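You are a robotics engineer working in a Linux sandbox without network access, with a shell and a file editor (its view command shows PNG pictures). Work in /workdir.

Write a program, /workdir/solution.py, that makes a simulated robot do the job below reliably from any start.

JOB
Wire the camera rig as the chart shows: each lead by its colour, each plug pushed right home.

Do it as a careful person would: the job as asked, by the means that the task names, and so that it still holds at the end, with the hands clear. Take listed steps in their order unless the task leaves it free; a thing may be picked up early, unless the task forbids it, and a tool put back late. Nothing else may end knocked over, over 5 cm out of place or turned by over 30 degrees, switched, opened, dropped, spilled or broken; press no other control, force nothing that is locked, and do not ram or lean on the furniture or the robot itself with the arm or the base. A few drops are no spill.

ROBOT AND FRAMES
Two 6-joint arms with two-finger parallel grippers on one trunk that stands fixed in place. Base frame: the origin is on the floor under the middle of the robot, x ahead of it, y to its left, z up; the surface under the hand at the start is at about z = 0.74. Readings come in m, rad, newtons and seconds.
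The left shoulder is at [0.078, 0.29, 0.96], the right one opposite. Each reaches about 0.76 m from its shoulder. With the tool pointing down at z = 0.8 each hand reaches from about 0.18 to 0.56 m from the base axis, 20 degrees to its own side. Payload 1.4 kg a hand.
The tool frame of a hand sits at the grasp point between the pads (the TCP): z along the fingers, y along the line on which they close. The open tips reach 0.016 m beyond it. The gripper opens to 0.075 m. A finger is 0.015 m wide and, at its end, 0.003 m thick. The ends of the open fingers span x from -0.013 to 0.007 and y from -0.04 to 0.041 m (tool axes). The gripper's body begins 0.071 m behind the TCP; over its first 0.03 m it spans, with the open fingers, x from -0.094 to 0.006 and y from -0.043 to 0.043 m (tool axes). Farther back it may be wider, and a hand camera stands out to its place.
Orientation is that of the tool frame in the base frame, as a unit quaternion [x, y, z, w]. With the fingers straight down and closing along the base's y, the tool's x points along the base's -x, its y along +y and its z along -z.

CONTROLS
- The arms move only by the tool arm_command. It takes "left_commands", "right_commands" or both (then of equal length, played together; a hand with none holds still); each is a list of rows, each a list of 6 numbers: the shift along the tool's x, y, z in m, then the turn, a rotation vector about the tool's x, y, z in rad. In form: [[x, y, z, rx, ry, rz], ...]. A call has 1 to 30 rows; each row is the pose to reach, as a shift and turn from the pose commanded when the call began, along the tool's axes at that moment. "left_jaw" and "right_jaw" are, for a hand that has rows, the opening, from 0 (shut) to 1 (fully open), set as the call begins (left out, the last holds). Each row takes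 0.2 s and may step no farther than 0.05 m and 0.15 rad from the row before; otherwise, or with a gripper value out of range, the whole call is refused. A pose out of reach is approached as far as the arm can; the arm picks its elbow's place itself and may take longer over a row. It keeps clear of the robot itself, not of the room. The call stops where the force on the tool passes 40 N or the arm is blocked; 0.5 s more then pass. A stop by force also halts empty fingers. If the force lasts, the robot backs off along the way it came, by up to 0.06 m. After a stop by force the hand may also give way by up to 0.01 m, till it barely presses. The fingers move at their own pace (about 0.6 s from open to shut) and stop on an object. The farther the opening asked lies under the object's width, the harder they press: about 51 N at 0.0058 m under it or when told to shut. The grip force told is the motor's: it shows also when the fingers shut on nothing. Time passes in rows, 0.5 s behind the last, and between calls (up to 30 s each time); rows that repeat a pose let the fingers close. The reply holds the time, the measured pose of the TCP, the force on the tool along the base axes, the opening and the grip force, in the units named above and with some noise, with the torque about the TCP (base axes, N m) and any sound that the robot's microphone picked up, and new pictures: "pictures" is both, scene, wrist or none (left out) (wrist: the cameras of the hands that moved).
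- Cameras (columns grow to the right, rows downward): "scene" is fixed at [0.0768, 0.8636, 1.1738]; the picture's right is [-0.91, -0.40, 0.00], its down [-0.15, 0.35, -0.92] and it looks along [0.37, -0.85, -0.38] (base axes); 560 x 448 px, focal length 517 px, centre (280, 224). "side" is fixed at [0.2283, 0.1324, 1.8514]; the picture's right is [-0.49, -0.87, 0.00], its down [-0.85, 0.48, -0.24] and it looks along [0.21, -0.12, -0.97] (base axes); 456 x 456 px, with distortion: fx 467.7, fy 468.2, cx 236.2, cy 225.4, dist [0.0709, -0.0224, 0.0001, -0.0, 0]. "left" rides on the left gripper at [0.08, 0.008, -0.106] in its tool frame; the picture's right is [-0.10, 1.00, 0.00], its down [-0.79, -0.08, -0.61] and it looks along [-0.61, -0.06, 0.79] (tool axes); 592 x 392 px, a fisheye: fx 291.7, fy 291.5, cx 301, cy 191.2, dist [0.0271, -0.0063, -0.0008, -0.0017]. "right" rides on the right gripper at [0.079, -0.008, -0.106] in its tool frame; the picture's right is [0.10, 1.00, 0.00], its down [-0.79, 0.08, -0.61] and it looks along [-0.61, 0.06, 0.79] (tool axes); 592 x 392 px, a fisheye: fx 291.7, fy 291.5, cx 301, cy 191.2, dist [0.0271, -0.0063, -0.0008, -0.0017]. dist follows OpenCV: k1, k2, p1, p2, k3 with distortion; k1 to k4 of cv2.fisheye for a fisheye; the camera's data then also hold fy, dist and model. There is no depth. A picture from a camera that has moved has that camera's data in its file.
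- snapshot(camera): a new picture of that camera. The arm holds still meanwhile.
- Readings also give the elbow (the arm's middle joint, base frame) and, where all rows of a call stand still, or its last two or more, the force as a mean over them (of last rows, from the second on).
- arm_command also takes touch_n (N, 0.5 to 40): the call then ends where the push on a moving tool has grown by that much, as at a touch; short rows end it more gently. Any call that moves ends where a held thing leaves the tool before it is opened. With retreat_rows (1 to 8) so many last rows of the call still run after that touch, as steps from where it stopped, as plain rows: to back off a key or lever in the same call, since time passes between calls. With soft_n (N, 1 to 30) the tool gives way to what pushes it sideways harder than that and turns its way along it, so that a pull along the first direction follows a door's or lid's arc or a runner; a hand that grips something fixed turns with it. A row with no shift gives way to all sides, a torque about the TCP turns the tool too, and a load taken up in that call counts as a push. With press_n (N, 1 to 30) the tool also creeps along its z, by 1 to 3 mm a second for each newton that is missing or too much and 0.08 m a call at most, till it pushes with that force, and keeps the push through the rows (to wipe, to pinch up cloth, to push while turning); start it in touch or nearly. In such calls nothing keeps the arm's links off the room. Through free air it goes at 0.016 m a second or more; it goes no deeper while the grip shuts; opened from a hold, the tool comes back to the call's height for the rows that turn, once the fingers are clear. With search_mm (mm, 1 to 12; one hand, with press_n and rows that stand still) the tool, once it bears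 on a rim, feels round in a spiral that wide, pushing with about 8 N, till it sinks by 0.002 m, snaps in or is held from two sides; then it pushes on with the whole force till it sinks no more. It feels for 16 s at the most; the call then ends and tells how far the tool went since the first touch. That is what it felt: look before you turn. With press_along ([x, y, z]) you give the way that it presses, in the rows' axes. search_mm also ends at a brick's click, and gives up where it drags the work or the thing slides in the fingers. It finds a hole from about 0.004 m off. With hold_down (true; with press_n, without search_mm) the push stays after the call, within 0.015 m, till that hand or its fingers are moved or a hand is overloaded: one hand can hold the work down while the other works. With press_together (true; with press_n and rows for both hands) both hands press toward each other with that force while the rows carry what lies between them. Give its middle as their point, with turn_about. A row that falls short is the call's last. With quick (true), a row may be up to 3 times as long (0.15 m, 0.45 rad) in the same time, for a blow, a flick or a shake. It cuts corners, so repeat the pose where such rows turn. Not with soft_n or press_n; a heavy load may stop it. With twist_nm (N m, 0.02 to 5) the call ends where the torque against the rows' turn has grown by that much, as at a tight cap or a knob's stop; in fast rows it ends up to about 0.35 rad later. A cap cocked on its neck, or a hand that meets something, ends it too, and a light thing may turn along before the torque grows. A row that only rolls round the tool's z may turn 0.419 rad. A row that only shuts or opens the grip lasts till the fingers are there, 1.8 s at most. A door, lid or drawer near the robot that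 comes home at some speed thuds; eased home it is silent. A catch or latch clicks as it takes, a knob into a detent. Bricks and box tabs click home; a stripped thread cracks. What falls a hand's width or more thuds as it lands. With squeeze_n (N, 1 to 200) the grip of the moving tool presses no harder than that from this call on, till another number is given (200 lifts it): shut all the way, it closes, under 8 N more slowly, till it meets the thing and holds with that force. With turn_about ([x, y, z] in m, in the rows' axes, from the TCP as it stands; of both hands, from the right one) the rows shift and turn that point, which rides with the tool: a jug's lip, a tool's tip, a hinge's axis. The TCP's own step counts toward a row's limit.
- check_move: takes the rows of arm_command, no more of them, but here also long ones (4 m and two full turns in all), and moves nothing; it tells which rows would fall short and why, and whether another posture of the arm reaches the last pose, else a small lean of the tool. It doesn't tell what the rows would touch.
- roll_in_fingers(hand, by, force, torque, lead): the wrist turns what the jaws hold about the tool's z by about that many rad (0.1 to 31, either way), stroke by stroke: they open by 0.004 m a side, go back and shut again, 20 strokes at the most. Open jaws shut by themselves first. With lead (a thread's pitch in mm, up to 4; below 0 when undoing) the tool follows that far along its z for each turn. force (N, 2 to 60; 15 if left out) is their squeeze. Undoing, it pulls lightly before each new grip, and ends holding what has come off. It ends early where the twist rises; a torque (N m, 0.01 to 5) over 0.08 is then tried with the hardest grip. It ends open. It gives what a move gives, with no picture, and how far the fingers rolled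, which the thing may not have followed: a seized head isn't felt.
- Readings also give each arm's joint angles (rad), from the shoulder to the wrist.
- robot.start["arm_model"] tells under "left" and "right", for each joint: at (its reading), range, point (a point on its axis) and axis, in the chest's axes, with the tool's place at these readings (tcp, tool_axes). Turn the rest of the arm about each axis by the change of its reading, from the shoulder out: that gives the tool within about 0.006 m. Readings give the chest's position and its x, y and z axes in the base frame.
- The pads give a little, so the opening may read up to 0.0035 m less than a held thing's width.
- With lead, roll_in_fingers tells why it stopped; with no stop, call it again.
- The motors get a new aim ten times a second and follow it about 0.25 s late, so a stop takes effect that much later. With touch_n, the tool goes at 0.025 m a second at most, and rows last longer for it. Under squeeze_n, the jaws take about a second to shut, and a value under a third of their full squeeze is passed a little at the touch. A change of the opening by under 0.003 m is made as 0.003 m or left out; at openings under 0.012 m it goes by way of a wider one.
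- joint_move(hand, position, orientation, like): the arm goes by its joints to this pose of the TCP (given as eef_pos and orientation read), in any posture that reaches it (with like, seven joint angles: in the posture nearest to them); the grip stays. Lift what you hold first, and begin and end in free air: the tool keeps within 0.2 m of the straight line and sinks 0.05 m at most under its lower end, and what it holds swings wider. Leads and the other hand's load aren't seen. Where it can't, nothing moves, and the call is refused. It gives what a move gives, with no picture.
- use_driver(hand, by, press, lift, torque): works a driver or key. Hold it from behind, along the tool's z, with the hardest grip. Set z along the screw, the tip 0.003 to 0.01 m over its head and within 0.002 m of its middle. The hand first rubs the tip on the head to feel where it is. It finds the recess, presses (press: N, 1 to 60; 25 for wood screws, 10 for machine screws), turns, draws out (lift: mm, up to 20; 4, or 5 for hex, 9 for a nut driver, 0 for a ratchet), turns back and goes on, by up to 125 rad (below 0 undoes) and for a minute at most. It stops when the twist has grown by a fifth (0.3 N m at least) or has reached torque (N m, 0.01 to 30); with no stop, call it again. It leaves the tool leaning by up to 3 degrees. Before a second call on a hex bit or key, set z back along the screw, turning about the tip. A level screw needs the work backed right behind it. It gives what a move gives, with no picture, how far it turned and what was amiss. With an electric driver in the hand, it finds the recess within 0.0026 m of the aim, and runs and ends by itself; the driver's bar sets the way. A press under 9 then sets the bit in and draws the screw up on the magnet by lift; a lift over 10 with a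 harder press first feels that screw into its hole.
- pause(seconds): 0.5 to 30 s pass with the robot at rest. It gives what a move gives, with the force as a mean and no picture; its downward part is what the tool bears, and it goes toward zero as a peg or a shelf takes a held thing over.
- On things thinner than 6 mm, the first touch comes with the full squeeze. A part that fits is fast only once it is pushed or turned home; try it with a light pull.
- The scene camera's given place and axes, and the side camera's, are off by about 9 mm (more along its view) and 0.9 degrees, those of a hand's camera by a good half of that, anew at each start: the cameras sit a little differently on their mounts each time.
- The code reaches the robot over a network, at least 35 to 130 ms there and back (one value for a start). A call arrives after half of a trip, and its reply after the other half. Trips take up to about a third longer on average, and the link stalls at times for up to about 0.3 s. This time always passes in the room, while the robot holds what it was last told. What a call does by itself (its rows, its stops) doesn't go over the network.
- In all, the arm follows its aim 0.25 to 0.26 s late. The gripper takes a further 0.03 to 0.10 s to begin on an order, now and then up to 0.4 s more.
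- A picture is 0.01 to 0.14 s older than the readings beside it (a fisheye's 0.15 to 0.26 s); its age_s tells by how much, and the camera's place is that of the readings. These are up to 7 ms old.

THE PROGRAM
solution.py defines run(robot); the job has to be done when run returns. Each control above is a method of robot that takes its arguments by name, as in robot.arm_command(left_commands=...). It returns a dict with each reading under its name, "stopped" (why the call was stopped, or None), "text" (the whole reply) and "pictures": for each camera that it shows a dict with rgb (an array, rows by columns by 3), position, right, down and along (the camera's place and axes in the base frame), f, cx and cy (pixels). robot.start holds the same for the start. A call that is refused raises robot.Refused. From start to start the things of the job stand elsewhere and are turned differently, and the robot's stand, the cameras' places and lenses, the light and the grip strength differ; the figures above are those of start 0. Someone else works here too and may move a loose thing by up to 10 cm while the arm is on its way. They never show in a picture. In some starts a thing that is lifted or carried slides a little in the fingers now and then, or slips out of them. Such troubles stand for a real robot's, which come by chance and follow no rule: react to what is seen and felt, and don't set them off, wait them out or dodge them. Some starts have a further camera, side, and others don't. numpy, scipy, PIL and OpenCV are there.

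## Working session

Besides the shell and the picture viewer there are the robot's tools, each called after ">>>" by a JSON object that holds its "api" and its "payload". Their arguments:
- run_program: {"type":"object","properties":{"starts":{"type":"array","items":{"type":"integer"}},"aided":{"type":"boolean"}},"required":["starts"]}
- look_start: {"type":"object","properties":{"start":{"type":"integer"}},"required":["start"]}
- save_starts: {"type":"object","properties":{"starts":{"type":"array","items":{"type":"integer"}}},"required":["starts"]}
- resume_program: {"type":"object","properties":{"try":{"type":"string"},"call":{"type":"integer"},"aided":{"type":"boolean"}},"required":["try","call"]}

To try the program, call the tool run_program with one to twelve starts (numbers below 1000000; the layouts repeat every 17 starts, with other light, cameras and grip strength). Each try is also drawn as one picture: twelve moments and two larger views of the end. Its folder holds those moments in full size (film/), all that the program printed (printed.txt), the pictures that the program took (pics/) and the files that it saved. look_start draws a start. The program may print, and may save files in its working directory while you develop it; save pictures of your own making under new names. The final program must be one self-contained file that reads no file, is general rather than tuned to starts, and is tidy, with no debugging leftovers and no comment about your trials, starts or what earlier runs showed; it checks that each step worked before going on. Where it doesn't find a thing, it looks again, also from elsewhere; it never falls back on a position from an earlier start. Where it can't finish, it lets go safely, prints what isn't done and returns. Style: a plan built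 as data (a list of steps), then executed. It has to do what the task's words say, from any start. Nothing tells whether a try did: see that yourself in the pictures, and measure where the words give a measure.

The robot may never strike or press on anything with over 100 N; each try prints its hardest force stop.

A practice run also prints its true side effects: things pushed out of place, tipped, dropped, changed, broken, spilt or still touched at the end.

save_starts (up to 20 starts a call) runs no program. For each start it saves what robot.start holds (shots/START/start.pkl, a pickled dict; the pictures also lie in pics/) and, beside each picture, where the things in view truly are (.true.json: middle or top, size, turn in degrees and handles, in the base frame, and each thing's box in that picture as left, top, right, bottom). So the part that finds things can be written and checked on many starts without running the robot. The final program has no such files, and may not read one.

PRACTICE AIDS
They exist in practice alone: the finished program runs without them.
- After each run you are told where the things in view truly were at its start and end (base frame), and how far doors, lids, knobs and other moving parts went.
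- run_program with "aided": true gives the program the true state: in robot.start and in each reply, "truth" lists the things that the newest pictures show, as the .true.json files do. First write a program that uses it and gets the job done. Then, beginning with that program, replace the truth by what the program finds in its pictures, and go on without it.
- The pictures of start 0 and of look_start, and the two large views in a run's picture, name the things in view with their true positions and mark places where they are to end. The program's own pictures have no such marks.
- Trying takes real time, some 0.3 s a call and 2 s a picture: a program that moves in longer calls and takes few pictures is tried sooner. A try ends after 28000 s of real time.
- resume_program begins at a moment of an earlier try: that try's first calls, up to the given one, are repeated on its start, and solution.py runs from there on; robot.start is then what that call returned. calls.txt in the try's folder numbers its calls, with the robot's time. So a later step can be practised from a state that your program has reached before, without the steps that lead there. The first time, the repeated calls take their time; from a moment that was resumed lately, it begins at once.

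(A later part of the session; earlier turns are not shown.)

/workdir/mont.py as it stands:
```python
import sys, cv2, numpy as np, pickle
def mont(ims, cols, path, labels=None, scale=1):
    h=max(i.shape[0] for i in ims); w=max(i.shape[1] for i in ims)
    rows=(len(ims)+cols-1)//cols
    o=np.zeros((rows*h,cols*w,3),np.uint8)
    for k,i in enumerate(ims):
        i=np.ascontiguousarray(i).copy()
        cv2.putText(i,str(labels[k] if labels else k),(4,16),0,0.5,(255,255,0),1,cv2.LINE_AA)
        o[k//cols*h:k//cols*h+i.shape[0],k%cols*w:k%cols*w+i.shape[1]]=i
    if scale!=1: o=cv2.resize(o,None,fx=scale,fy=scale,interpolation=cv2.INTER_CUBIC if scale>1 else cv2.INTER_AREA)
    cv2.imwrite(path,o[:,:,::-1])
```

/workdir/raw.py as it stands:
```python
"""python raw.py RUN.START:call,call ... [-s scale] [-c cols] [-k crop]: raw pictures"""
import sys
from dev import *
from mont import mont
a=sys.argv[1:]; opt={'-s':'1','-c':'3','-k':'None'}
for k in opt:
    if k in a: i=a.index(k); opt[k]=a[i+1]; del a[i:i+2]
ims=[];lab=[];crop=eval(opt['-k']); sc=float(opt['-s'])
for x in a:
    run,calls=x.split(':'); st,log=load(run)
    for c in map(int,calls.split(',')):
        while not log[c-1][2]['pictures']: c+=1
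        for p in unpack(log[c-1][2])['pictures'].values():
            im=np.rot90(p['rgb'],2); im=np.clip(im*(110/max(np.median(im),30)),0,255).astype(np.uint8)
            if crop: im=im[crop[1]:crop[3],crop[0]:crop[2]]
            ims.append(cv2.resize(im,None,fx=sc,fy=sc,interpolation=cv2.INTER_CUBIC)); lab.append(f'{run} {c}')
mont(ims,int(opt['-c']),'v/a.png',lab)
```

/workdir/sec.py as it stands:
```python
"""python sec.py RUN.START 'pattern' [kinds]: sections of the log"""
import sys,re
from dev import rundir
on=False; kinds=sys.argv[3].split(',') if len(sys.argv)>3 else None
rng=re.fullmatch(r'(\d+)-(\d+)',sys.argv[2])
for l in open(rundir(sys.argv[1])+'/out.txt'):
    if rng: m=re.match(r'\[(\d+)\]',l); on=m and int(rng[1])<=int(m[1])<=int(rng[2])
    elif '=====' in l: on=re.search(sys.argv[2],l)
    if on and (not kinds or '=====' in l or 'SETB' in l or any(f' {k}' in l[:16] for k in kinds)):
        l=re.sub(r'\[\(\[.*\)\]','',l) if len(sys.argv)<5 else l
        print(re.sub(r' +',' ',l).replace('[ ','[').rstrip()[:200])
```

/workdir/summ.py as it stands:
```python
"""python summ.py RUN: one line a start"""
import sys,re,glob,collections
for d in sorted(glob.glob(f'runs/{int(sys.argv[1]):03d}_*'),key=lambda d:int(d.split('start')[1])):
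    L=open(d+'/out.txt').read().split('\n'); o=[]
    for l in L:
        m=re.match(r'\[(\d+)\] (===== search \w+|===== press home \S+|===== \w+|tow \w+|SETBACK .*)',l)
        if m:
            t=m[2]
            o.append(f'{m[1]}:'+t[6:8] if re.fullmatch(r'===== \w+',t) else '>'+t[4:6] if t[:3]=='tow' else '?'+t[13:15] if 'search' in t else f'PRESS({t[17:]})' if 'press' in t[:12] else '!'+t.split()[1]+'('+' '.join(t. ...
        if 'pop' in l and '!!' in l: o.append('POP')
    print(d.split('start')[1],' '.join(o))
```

>>> {"api": "run_program", "payload": {"starts": [16,9,11,5], "aided": true}}

```text
start 16: the program ran to its end; ended at 972 s after 440 calls; force stops 0; side effects: none; picture: runs/023_start16/film.png
truly, at the start (base frame, m): white lead middle [0.331, 0.316, 0.743]; white plug middle [0.433, 0.381, 0.747], turned -69.0 degrees; white plug middle [0.45, 0.334, 0.747], turned -69.0 degrees; red lead middle [0.377, 0.245, 0.743]; red plug middle [0.494, 0.267, 0.746], turned -92.0 degrees; red plug middle [0.492, 0.217, 0.746], turned -92.0 degrees; green lead middle [0.352, 0.07, 0.745]; green plug middle [0.438, 0.155, 0.746], turned -58.0 degrees; green plug middle [0.461, 0.112, 0.746], turned -58.0 degrees; yellow lead middle [0.391, 0.048, 0.744]; yellow plug middle [0.508, 0.02, 0.746], turned -116.0 degrees; yellow plug middle [0.488, -0.025, 0.746], turned -115.0 degrees; purple lead middle [0.321, -0.034, 0.744]; purple plug middle [0.431, -0.083, 0.746], turned -123.0 degrees; purple plug middle [0.406, -0.121, 0.746], turned -125.0 degrees; black lead middle [0.325, -0.143, 0.743]
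truly, at the end (base frame, m): white lead middle [0.41, 0.338, 0.761]; white plug middle [0.525, 0.385, 0.781], turned -90.0 degrees; white plug middle [0.525, 0.295, 0.781], turned -90.0 degrees; red lead middle [0.47, 0.11, 0.78]; red plug middle [0.523, 0.245, 0.781], turned -90.0 degrees; red plug middle [0.505, 0.114, 0.76], turned -53.0 degrees; green lead middle [0.432, 0.099, 0.77]; green plug middle [0.523, 0.195, 0.781], turned 90.0 degrees; green plug middle [0.523, 0.016, 0.78], turned 90.0 degrees; yellow lead middle [0.42, 0.011, 0.762]; yellow plug middle [0.525, 0.079, 0.781], turned -90.0 degrees; yellow plug middle [0.525, -0.098, 0.781], turned -90.0 degrees; purple lead middle [0.411, -0.085, 0.76]; purple plug middle [0.525, -0.026, 0.781], turned -90.0 degrees; purple plug middle [0.525, -0.143, 0.781], turned -90.0 degrees; black lead middle [0.409, -0.225, 0.761]
440 calls 29 setbacks; Not plugged in: CAMERA A/DATA

start 9: the program ran to its end; ended at 650 s after 296 calls; force stops 0; side effects: none; picture: runs/023_start9/film.png
truly, at the start (base frame, m): white lead middle [0.37, 0.228, 0.744]; white plug middle [0.472, 0.293, 0.747], turned -71.0 degrees; white plug middle [0.489, 0.246, 0.747], turned -70.0 degrees; red lead middle [0.387, 0.188, 0.743]; red plug middle [0.509, 0.192, 0.746], turned -103.0 degrees; red plug middle [0.493, 0.142, 0.746], turned -97.0 degrees; green lead middle [0.332, 0.078, 0.743]; green plug middle [0.449, 0.053, 0.746], turned -114.0 degrees; green plug middle [0.429, 0.008, 0.746], turned -114.0 degrees; yellow lead middle [0.285, -0.032, 0.743]; yellow plug middle [0.404, -0.053, 0.746], turned -112.0 degrees; yellow plug middle [0.386, -0.099, 0.746], turned -112.0 degrees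; purple lead middle [0.371, -0.128, 0.743]; purple plug middle [0.491, -0.143, 0.746], turned -110.0 degrees; purple plug middle [0.474, -0.19, 0.746], turned -110.0 degrees; black lead middle [0.371, -0.327, 0.743]
truly, at the end (base frame, m): white lead middle [0.41, 0.239, 0.762]; white plug middle [0.525, 0.285, 0.781], turned -90.0 degrees; white plug middle [0.525, 0.195, 0.781], turned -90.0 degrees; red lead middle [0.411, 0.081, 0.764]; red plug middle [0.523, 0.145, 0.782], turned -90.0 degrees; red plug middle [0.523, 0.021, 0.781], turned -90.0 degrees; green lead middle [0.416, 0.005, 0.762]; green plug middle [0.523, 0.095, 0.781], turned -90.0 degrees; green plug middle [0.523, -0.084, 0.781], turned -90.0 degrees; yellow lead middle [0.416, -0.11, 0.762]; yellow plug middle [0.525, -0.021, 0.781], turned -90.0 degrees; yellow plug middle [0.525, -0.198, 0.781], turned -90.0 degrees; purple lead middle [0.411, -0.187, 0.761]; purple plug middle [0.525, -0.126, 0.781], turned -90.0 degrees; purple plug middle [0.525, -0.243, 0.781], turned -90.0 degrees; black lead middle [0.409, -0.328, 0.763]
296 calls 3 setbacks; All plugs are in.

start 11: the program ran to its end; ended at 945 s after 425 calls; force stops 0; side effects: none; picture: runs/023_start11/film.png
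truly, at the start (base frame, m): white lead middle [0.32, 0.342, 0.744]; white plug middle [0.438, 0.364, 0.747], turned -91.0 degrees; white plug middle [0.438, 0.32, 0.747], turned -89.0 degrees; red lead middle [0.35, 0.287, 0.744]; red plug middle [0.467, 0.268, 0.746], turned -109.0 degrees; red plug middle [0.45, 0.222, 0.746], turned -111.0 degrees; green lead middle [0.353, 0.099, 0.743]; green plug middle [0.458, 0.155, 0.746], turned -74.0 degrees; green plug middle [0.471, 0.106, 0.746], turned -74.0 degrees; yellow lead middle [0.342, 0.013, 0.743]; yellow plug middle [0.462, 0.022, 0.746], turned -98.0 degrees; yellow plug middle [0.456, -0.028, 0.746], turned -98.0 degrees; purple lead middle [0.358, -0.085, 0.743]; purple plug middle [0.476, -0.115, 0.746], turned -116.0 degrees; purple plug middle [0.454, -0.16, 0.746], turned -116.0 degrees; black lead middle [0.362, -0.274, 0.743]
truly, at the end (base frame, m): white lead middle [0.411, 0.332, 0.76]; white plug middle [0.525, 0.385, 0.781], turned -90.0 degrees; white plug middle [0.525, 0.295, 0.781], turned -90.0 degrees; red lead middle [0.465, 0.235, 0.778]; red plug middle [0.521, 0.252, 0.782], turned -108.0 degrees; red plug middle [0.523, 0.121, 0.781], turned -92.0 degrees; green lead middle [0.416, 0.105, 0.762]; green plug middle [0.523, 0.195, 0.781], turned -90.0 degrees; green plug middle [0.523, 0.016, 0.781], turned -90.0 degrees; yellow lead middle [0.416, -0.011, 0.762]; yellow plug middle [0.525, 0.079, 0.781], turned -89.0 degrees; yellow plug middle [0.525, -0.098, 0.781], turned -91.0 degrees; purple lead middle [0.411, -0.084, 0.761]; purple plug middle [0.525, -0.026, 0.781], turned -90.0 degrees; purple plug middle [0.525, -0.143, 0.781], turned -90.0 degrees; black lead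 middle [0.409, -0.225, 0.762]
425 calls 1 setbacks; Not plugged in: RECORDER/CAM A

start 5: the program ran to its end; ended at 726 s after 329 calls; force stops 0; side effects: none; picture: runs/023_start5/film.png
truly, at the start (base frame, m): white lead middle [0.332, 0.391, 0.743]; white plug middle [0.446, 0.351, 0.747], turned -121.0 degrees; white plug middle [0.42, 0.308, 0.747], turned -121.0 degrees; red lead middle [0.382, 0.144, 0.745]; red plug middle [0.459, 0.237, 0.746], turned -52.0 degrees; red plug middle [0.487, 0.195, 0.746], turned -52.0 degrees; green lead middle [0.358, 0.105, 0.743]; green plug middle [0.479, 0.1, 0.746], turned -101.0 degrees; green plug middle [0.465, 0.068, 0.746], turned -93.0 degrees; yellow lead middle [0.305, -0.049, 0.743]; yellow plug middle [0.411, 0.011, 0.746], turned -72.0 degrees; yellow plug middle [0.426, -0.037, 0.746], turned -72.0 degrees; purple lead middle [0.394, -0.079, 0.743]; purple plug middle [0.511, -0.036, 0.746], turned -95.0 degrees; purple plug middle [0.507, -0.086, 0.746], turned -95.0 degrees; black lead middle [0.313, -0.25, 0.743]
truly, at the end (base frame, m): white lead middle [0.41, 0.339, 0.762]; white plug middle [0.525, 0.385, 0.781], turned -90.0 degrees; white plug middle [0.525, 0.295, 0.782], turned -90.0 degrees; red lead middle [0.425, 0.169, 0.764]; red plug middle [0.523, 0.121, 0.781], turned -90.0 degrees; red plug middle [0.523, 0.244, 0.782], turned -88.0 degrees; green lead middle [0.436, 0.113, 0.768]; green plug middle [0.523, 0.016, 0.781], turned -91.0 degrees; green plug middle [0.523, 0.195, 0.781], turned -89.0 degrees; yellow lead middle [0.436, -0.02, 0.766]; yellow plug middle [0.525, -0.098, 0.781], turned -90.0 degrees; yellow plug middle [0.525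, 0.079, 0.781], turned -89.0 degrees; purple lead middle [0.411, -0.088, 0.762]; purple plug middle [0.525, -0.026, 0.781], turned -90.0 degrees; purple plug middle [0.525, -0.143, 0.781], turned -90.0 degrees; black lead middle [0.409, -0.224, 0.761]
329 calls 0 setbacks; All plugs are in.
```

```bash
cd /workdir && python summ.py 23
```

```text
5 20:or 32:or 45:bl 57:bl 69:pu >ye 78:pu 93:pu 105:ye >gr 115:ye >gr 124:ye >gr 133:ye 134:ye ?ye 148:ye >gr 158:ye >gr 167:ye >gr 176:ye 177:ye >ye 187:ye 200:gr >re 210:gr >gr 219:gr 231:gr >gr ?re 244:gr >re ?gr 254:gr 268:re 280:re 294:wh 310:wh
9 19:or 31:or 43:bl 55:bl 67:pu 68:pu 80:pu 92:ye >gr 102:ye 117:ye 129:gr 141:gr 154:re 166:re >re 175:re >re 185:re !pick(the plug) 190:re >re !look_back(it was) ?re 205:re >re !look_back(it was) ?re 239:wh >wh 249:re 262:wh 277:wh
11 20:or >bl 29:or >or 38:or 50:or 67:bl >pu 76:bl 88:bl 100:pu >ye 109:pu 121:pu 133:ye >gr 143:ye 157:ye 170:gr >re 179:gr 197:gr 209:re 221:re 234:wh 254:wh >wh 264:wh !insert(the fingers) 277:wh ?re ?re ?re ?re
16 20:or 32:or 44:bl 56:bl 68:pu >ye 77:pu 89:pu 101:ye >gr 111:ye 127:ye >gr ?gr 138:ye >ye 147:ye ?gr 161:gr >re 170:gr !pick(the hand) 175:gr !pick(the hand) 181:gr 182:gr 184:gr !pick(the hand) 189:gr 190:gr !approach(it was) ?wh 195:gr !pick(the hand) 200:gr !pick(the hand) 204:gr !pick(the hand) 209:gr !pick(the hand) 213:gr !pick(the hand) 218:gr 219:gr !approach(it was) 223:gr !pick(plug alone) 230:gr >gr !pick(plug alone) 237:gr 239:gr >gr !pick(plug alone) 245:re 247:re >gr !pick(plug alone) 254:re >gr !pick(plug alone) 261:re 262:re 274:re !approach(it was) 277:re >gr 286:re >gr 296:re 298:re 313:wh 325:wh 340:gr >gr 350:gr POP ?re 380:re !approach(the plug) 383:re !approach(the plug) 386:re !approach(the plug) 389:re !approach(the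 plug) 392:re !approach(the plug) 395:re !approach(the plug) 398:gr !approach(the plug) 401:gr !approach(the plug) 404:gr 405:gr 418:re !approach(the plug) 421:re !approach(the plug) 424:re !approach(the plug) 427:re !approach(the plug) 430:re !approach(the plug)
```

View /workdir/runs/023_start11/film.png

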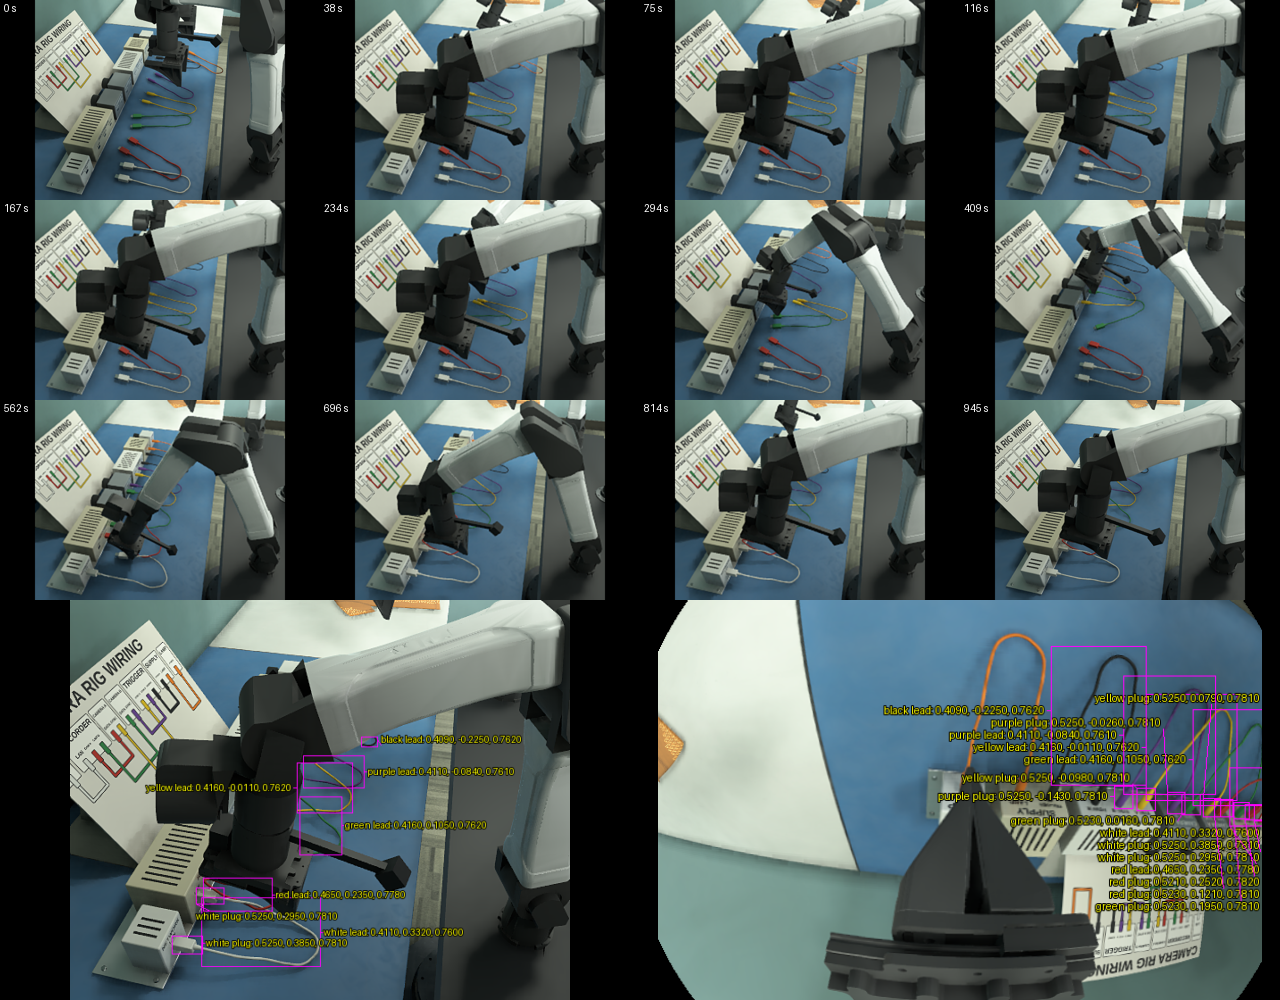

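```bash
cd /workdir && python sec.py 23.11 232-282 ====,tow,put,held,SETB,width | cut -c1-150; python raw.py 23.11:233,235,238,253,255,258,262,265,268,269,277,278 -s 0.72 -c 3
```

```text
[234] ===== white NETWORK/LAN [-86.8 364.5 -34.9 0.0 0.0 0.5] try 1
[238] width 0.0162 52.3
[238] held 7 [0.1 0.1 0.2 0.0 0.0 -0.5] 0.58 0.59 nominal [2.5 0.0 0.3 0.0 -0.2 -0.5]
[254] ===== white RECORDER/LAN [-26.1 278.1 -34.7 0.0 0.0 22.3] try 1
[255] tow white left [-25.3 278.0 -34.8 0.0 0.0 14.2] [-43.0 0.0 0.0 0.0 0.0 0.0] 24 False 0.0
[258] width 0.0059 52.0
[258] put down [-65.0 294.0 -34.8 0.0 0.0 0.0]
[264] ===== white RECORDER/LAN [-62.5 258.4 -34.9 0.0 0.0 5.9] try 2
[268] width 0.0162 51.9
[268] held 12 [1.1 0.3 2.4 0.1 -0.0 -0.7] 0.55 0.86 nominal [1.7 0.1 2.2 0.0 0.4 -0.7]
[272] SETBACK insert the plug has shifted in the fingers
[273] put down [-65.0 288.7 -34.8 0.0 0.0 0.0]
[277] ===== white RECORDER/LAN [-65.0 288.7 -34.8 0.0 0.0 0.0] try 3
[282] width 0.016 51.3
[282] held 0 [-0.1 -0.0 -0.2 0.0 -0.0 -0.5] 0.59 0.7 nominal [-0.1 0.0 -0.3 0.0 0.1 -0.5]
```

View /workdir/v/a.png

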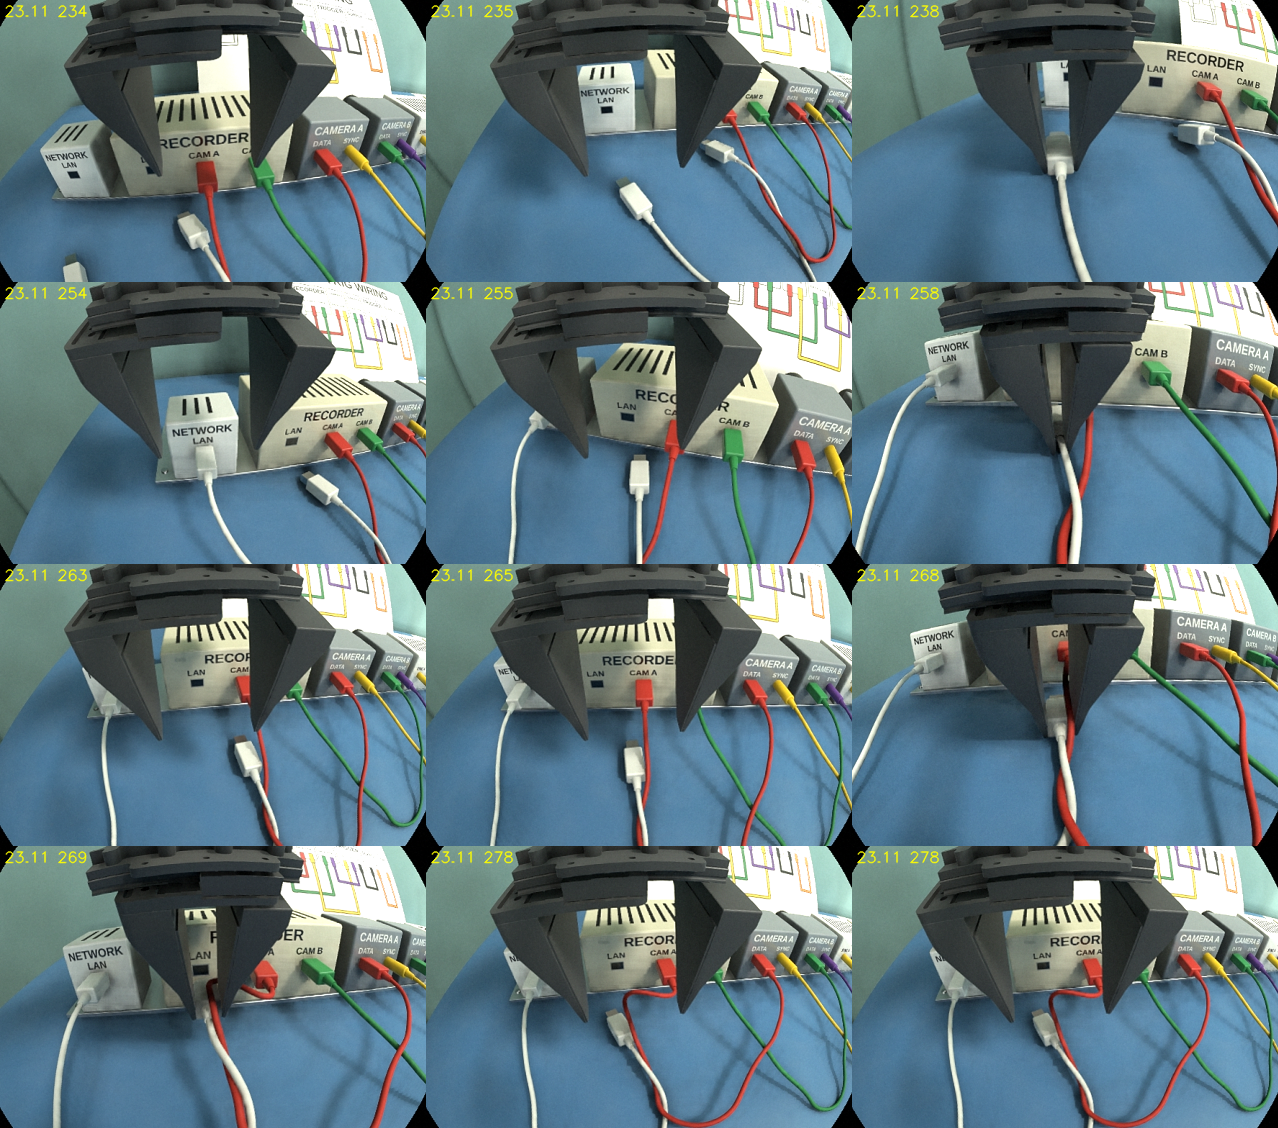

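```bash
cd /workdir && python sec.py 23.11 207-234 note,==== | cut -c1-200; python raw.py 23.11:210,213,214,221,222,225,226,227,233 -s 0.72 -c 3; cp v/a.png v/b.png; python sec.py 23.16 99-200 ====,tow,put,SETB,width | cut -c1-130; python raw.py 23.16:102,105,110,128,131,137,139,142,146,162,169,172 -s 0.72 -c 3
```

```text
[209] note 20 [0.3 0.1 1.0 -0.0 -0.2 0.0]
[209] ===== red CAMERA A/DATA [-79.2 234.5 -36.0 0.0 0.0 -6.7] try 1
[210] note 17 [0.2 -0.4 0.2 -0.1 -0.1 0.1] re(-56,264,-19 s0.89 c0.08 v0.00 t9) re(-79,235,-8 s0.88 c0.04 v0.00 t6) wh(-87,321,2 s0.90 c0.00 v0.00 t3) wh(-87,364,1 s0.92 c0.00 v0.00 t3)
[221] note 21 [0.3 0.6 0.7 0.0 -0.1 -0.1] re(-52,267,-12 s0.88 c0.00 v0.00 t1)
[221] ===== red RECORDER/CAM A [-52.3 267.3 -36.0 0.0 0.0 -11.8] try 1
[222] note 16 [0.1 0.3 0.2 -0.4 -0.0 0.3] re(-53,268,-13 s0.85 c0.08 v0.00 t6)
[234] note 18 [-0.0 0.3 0.4 0.0 -0.0 -0.1] wh(-32,269,23 s0.74 c0.38 v0.00 t4)
[234] ===== white NETWORK/LAN [-86.8 364.5 -34.9 0.0 0.0 0.5] try 1
[101] ===== yellow TRIGGER/SYNC A [-64.1 6.8 -35.4 0.0 0.0 -4.5] try 1
[103] tow green left [-64.7 121.1 -36.0 0.0 0.0 28.2] [-24.0 0.0 0.0 0.0 0.0 0.0] 24 False 0.0
[106] width 0.016 57.0
[106] put down [-80.0 117.5 -35.8 0.0 0.0 0.0]
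[111] ===== yellow TRIGGER/SYNC A [-62.2 4.5 -35.3 0.0 0.0 -10.6] try 1
[116] width 0.0113 56.9
[127] ===== yellow CAMERA A/SYNC [-10.7 10.9 -35.4 0.0 0.0 -20.6] try 1
[129] tow green left [-81.7 118.4 -36.0 0.0 0.0 57.3] [-24.0 0.0 0.0 0.0 0.0 0.0] 24 False 0.0
[132] width 0.016 57.3
[132] put down [-65.0 116.9 -35.8 0.0 0.0 0.0]
[137] ===== search green
[138] ===== yellow CAMERA A/SYNC [-16.1 25.1 -35.3 0.0 0.0 19.8] try 1
[139] tow yellow left [-16.2 25.4 -35.3 0.0 0.0 20.5] [-29.0 0.0 0.0 0.0 0.0 0.0] 35 False 0.01
[142] width 0.0115 57.3
[142] put down [-65.0 39.7 -35.3 0.0 0.0 0.0]
[147] ===== yellow CAMERA A/SYNC [-57.6 53.9 -35.4 0.0 0.0 28.1] try 2
[151] width 0.0113 56.3
[159] ===== search green
[161] ===== green CAMERA B/DATA [-86.4 137.4 -35.8 0.0 0.0 50.2] try 1
[162] tow red left [-29.7 217.5 -36.0 0.0 0.0 -2.0] [-29.0 0.0 0.0 0.0 0.0 0.0] 24 False 0.02
[165] width 0.0161 56.6
[165] put down [-70.0 242.1 -35.8 0.0 0.0 0.0]
[170] ===== green CAMERA B/DATA [-85.5 136.2 -35.9 0.0 0.0 47.7] try 1
[173] SETBACK pick the plug is not under the hand
[175] ===== green CAMERA B/DATA [-86.7 140.7 -35.8 0.0 0.0 52.1] try 2
[179] SETBACK pick the plug is not under the hand
[181] ===== green RECORDER/CAM B [-153.1 167.0 -35.8 0.0 0.0 77.1] try 1
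[182] ===== green CAMERA B/DATA [-81.5 136.1 -35.8 0.0 0.0 43.0] try 3
[184] ===== green CAMERA B/DATA [-85.6 136.0 -35.8 0.0 0.0 47.7] try 3
[187] SETBACK pick the plug is not under the hand
[189] ===== green RECORDER/CAM B [-150.3 167.1 -35.8 0.0 0.0 72.7] try 2
[190] ===== green CAMERA B/DATA [-81.7 136.1 -35.8 0.0 0.0 43.2] try 4
[191] SETBACK approach the plug is not where it was
[193] ===== search white
[195] ===== green CAMERA B/DATA [-86.0 135.6 -35.8 0.0 0.0 47.8] try 4
[198] SETBACK pick the plug is not under the hand
[200] ===== green RECORDER/CAM B [-153.2 166.4 -35.8 0.0 0.0 76.6] try 3
```

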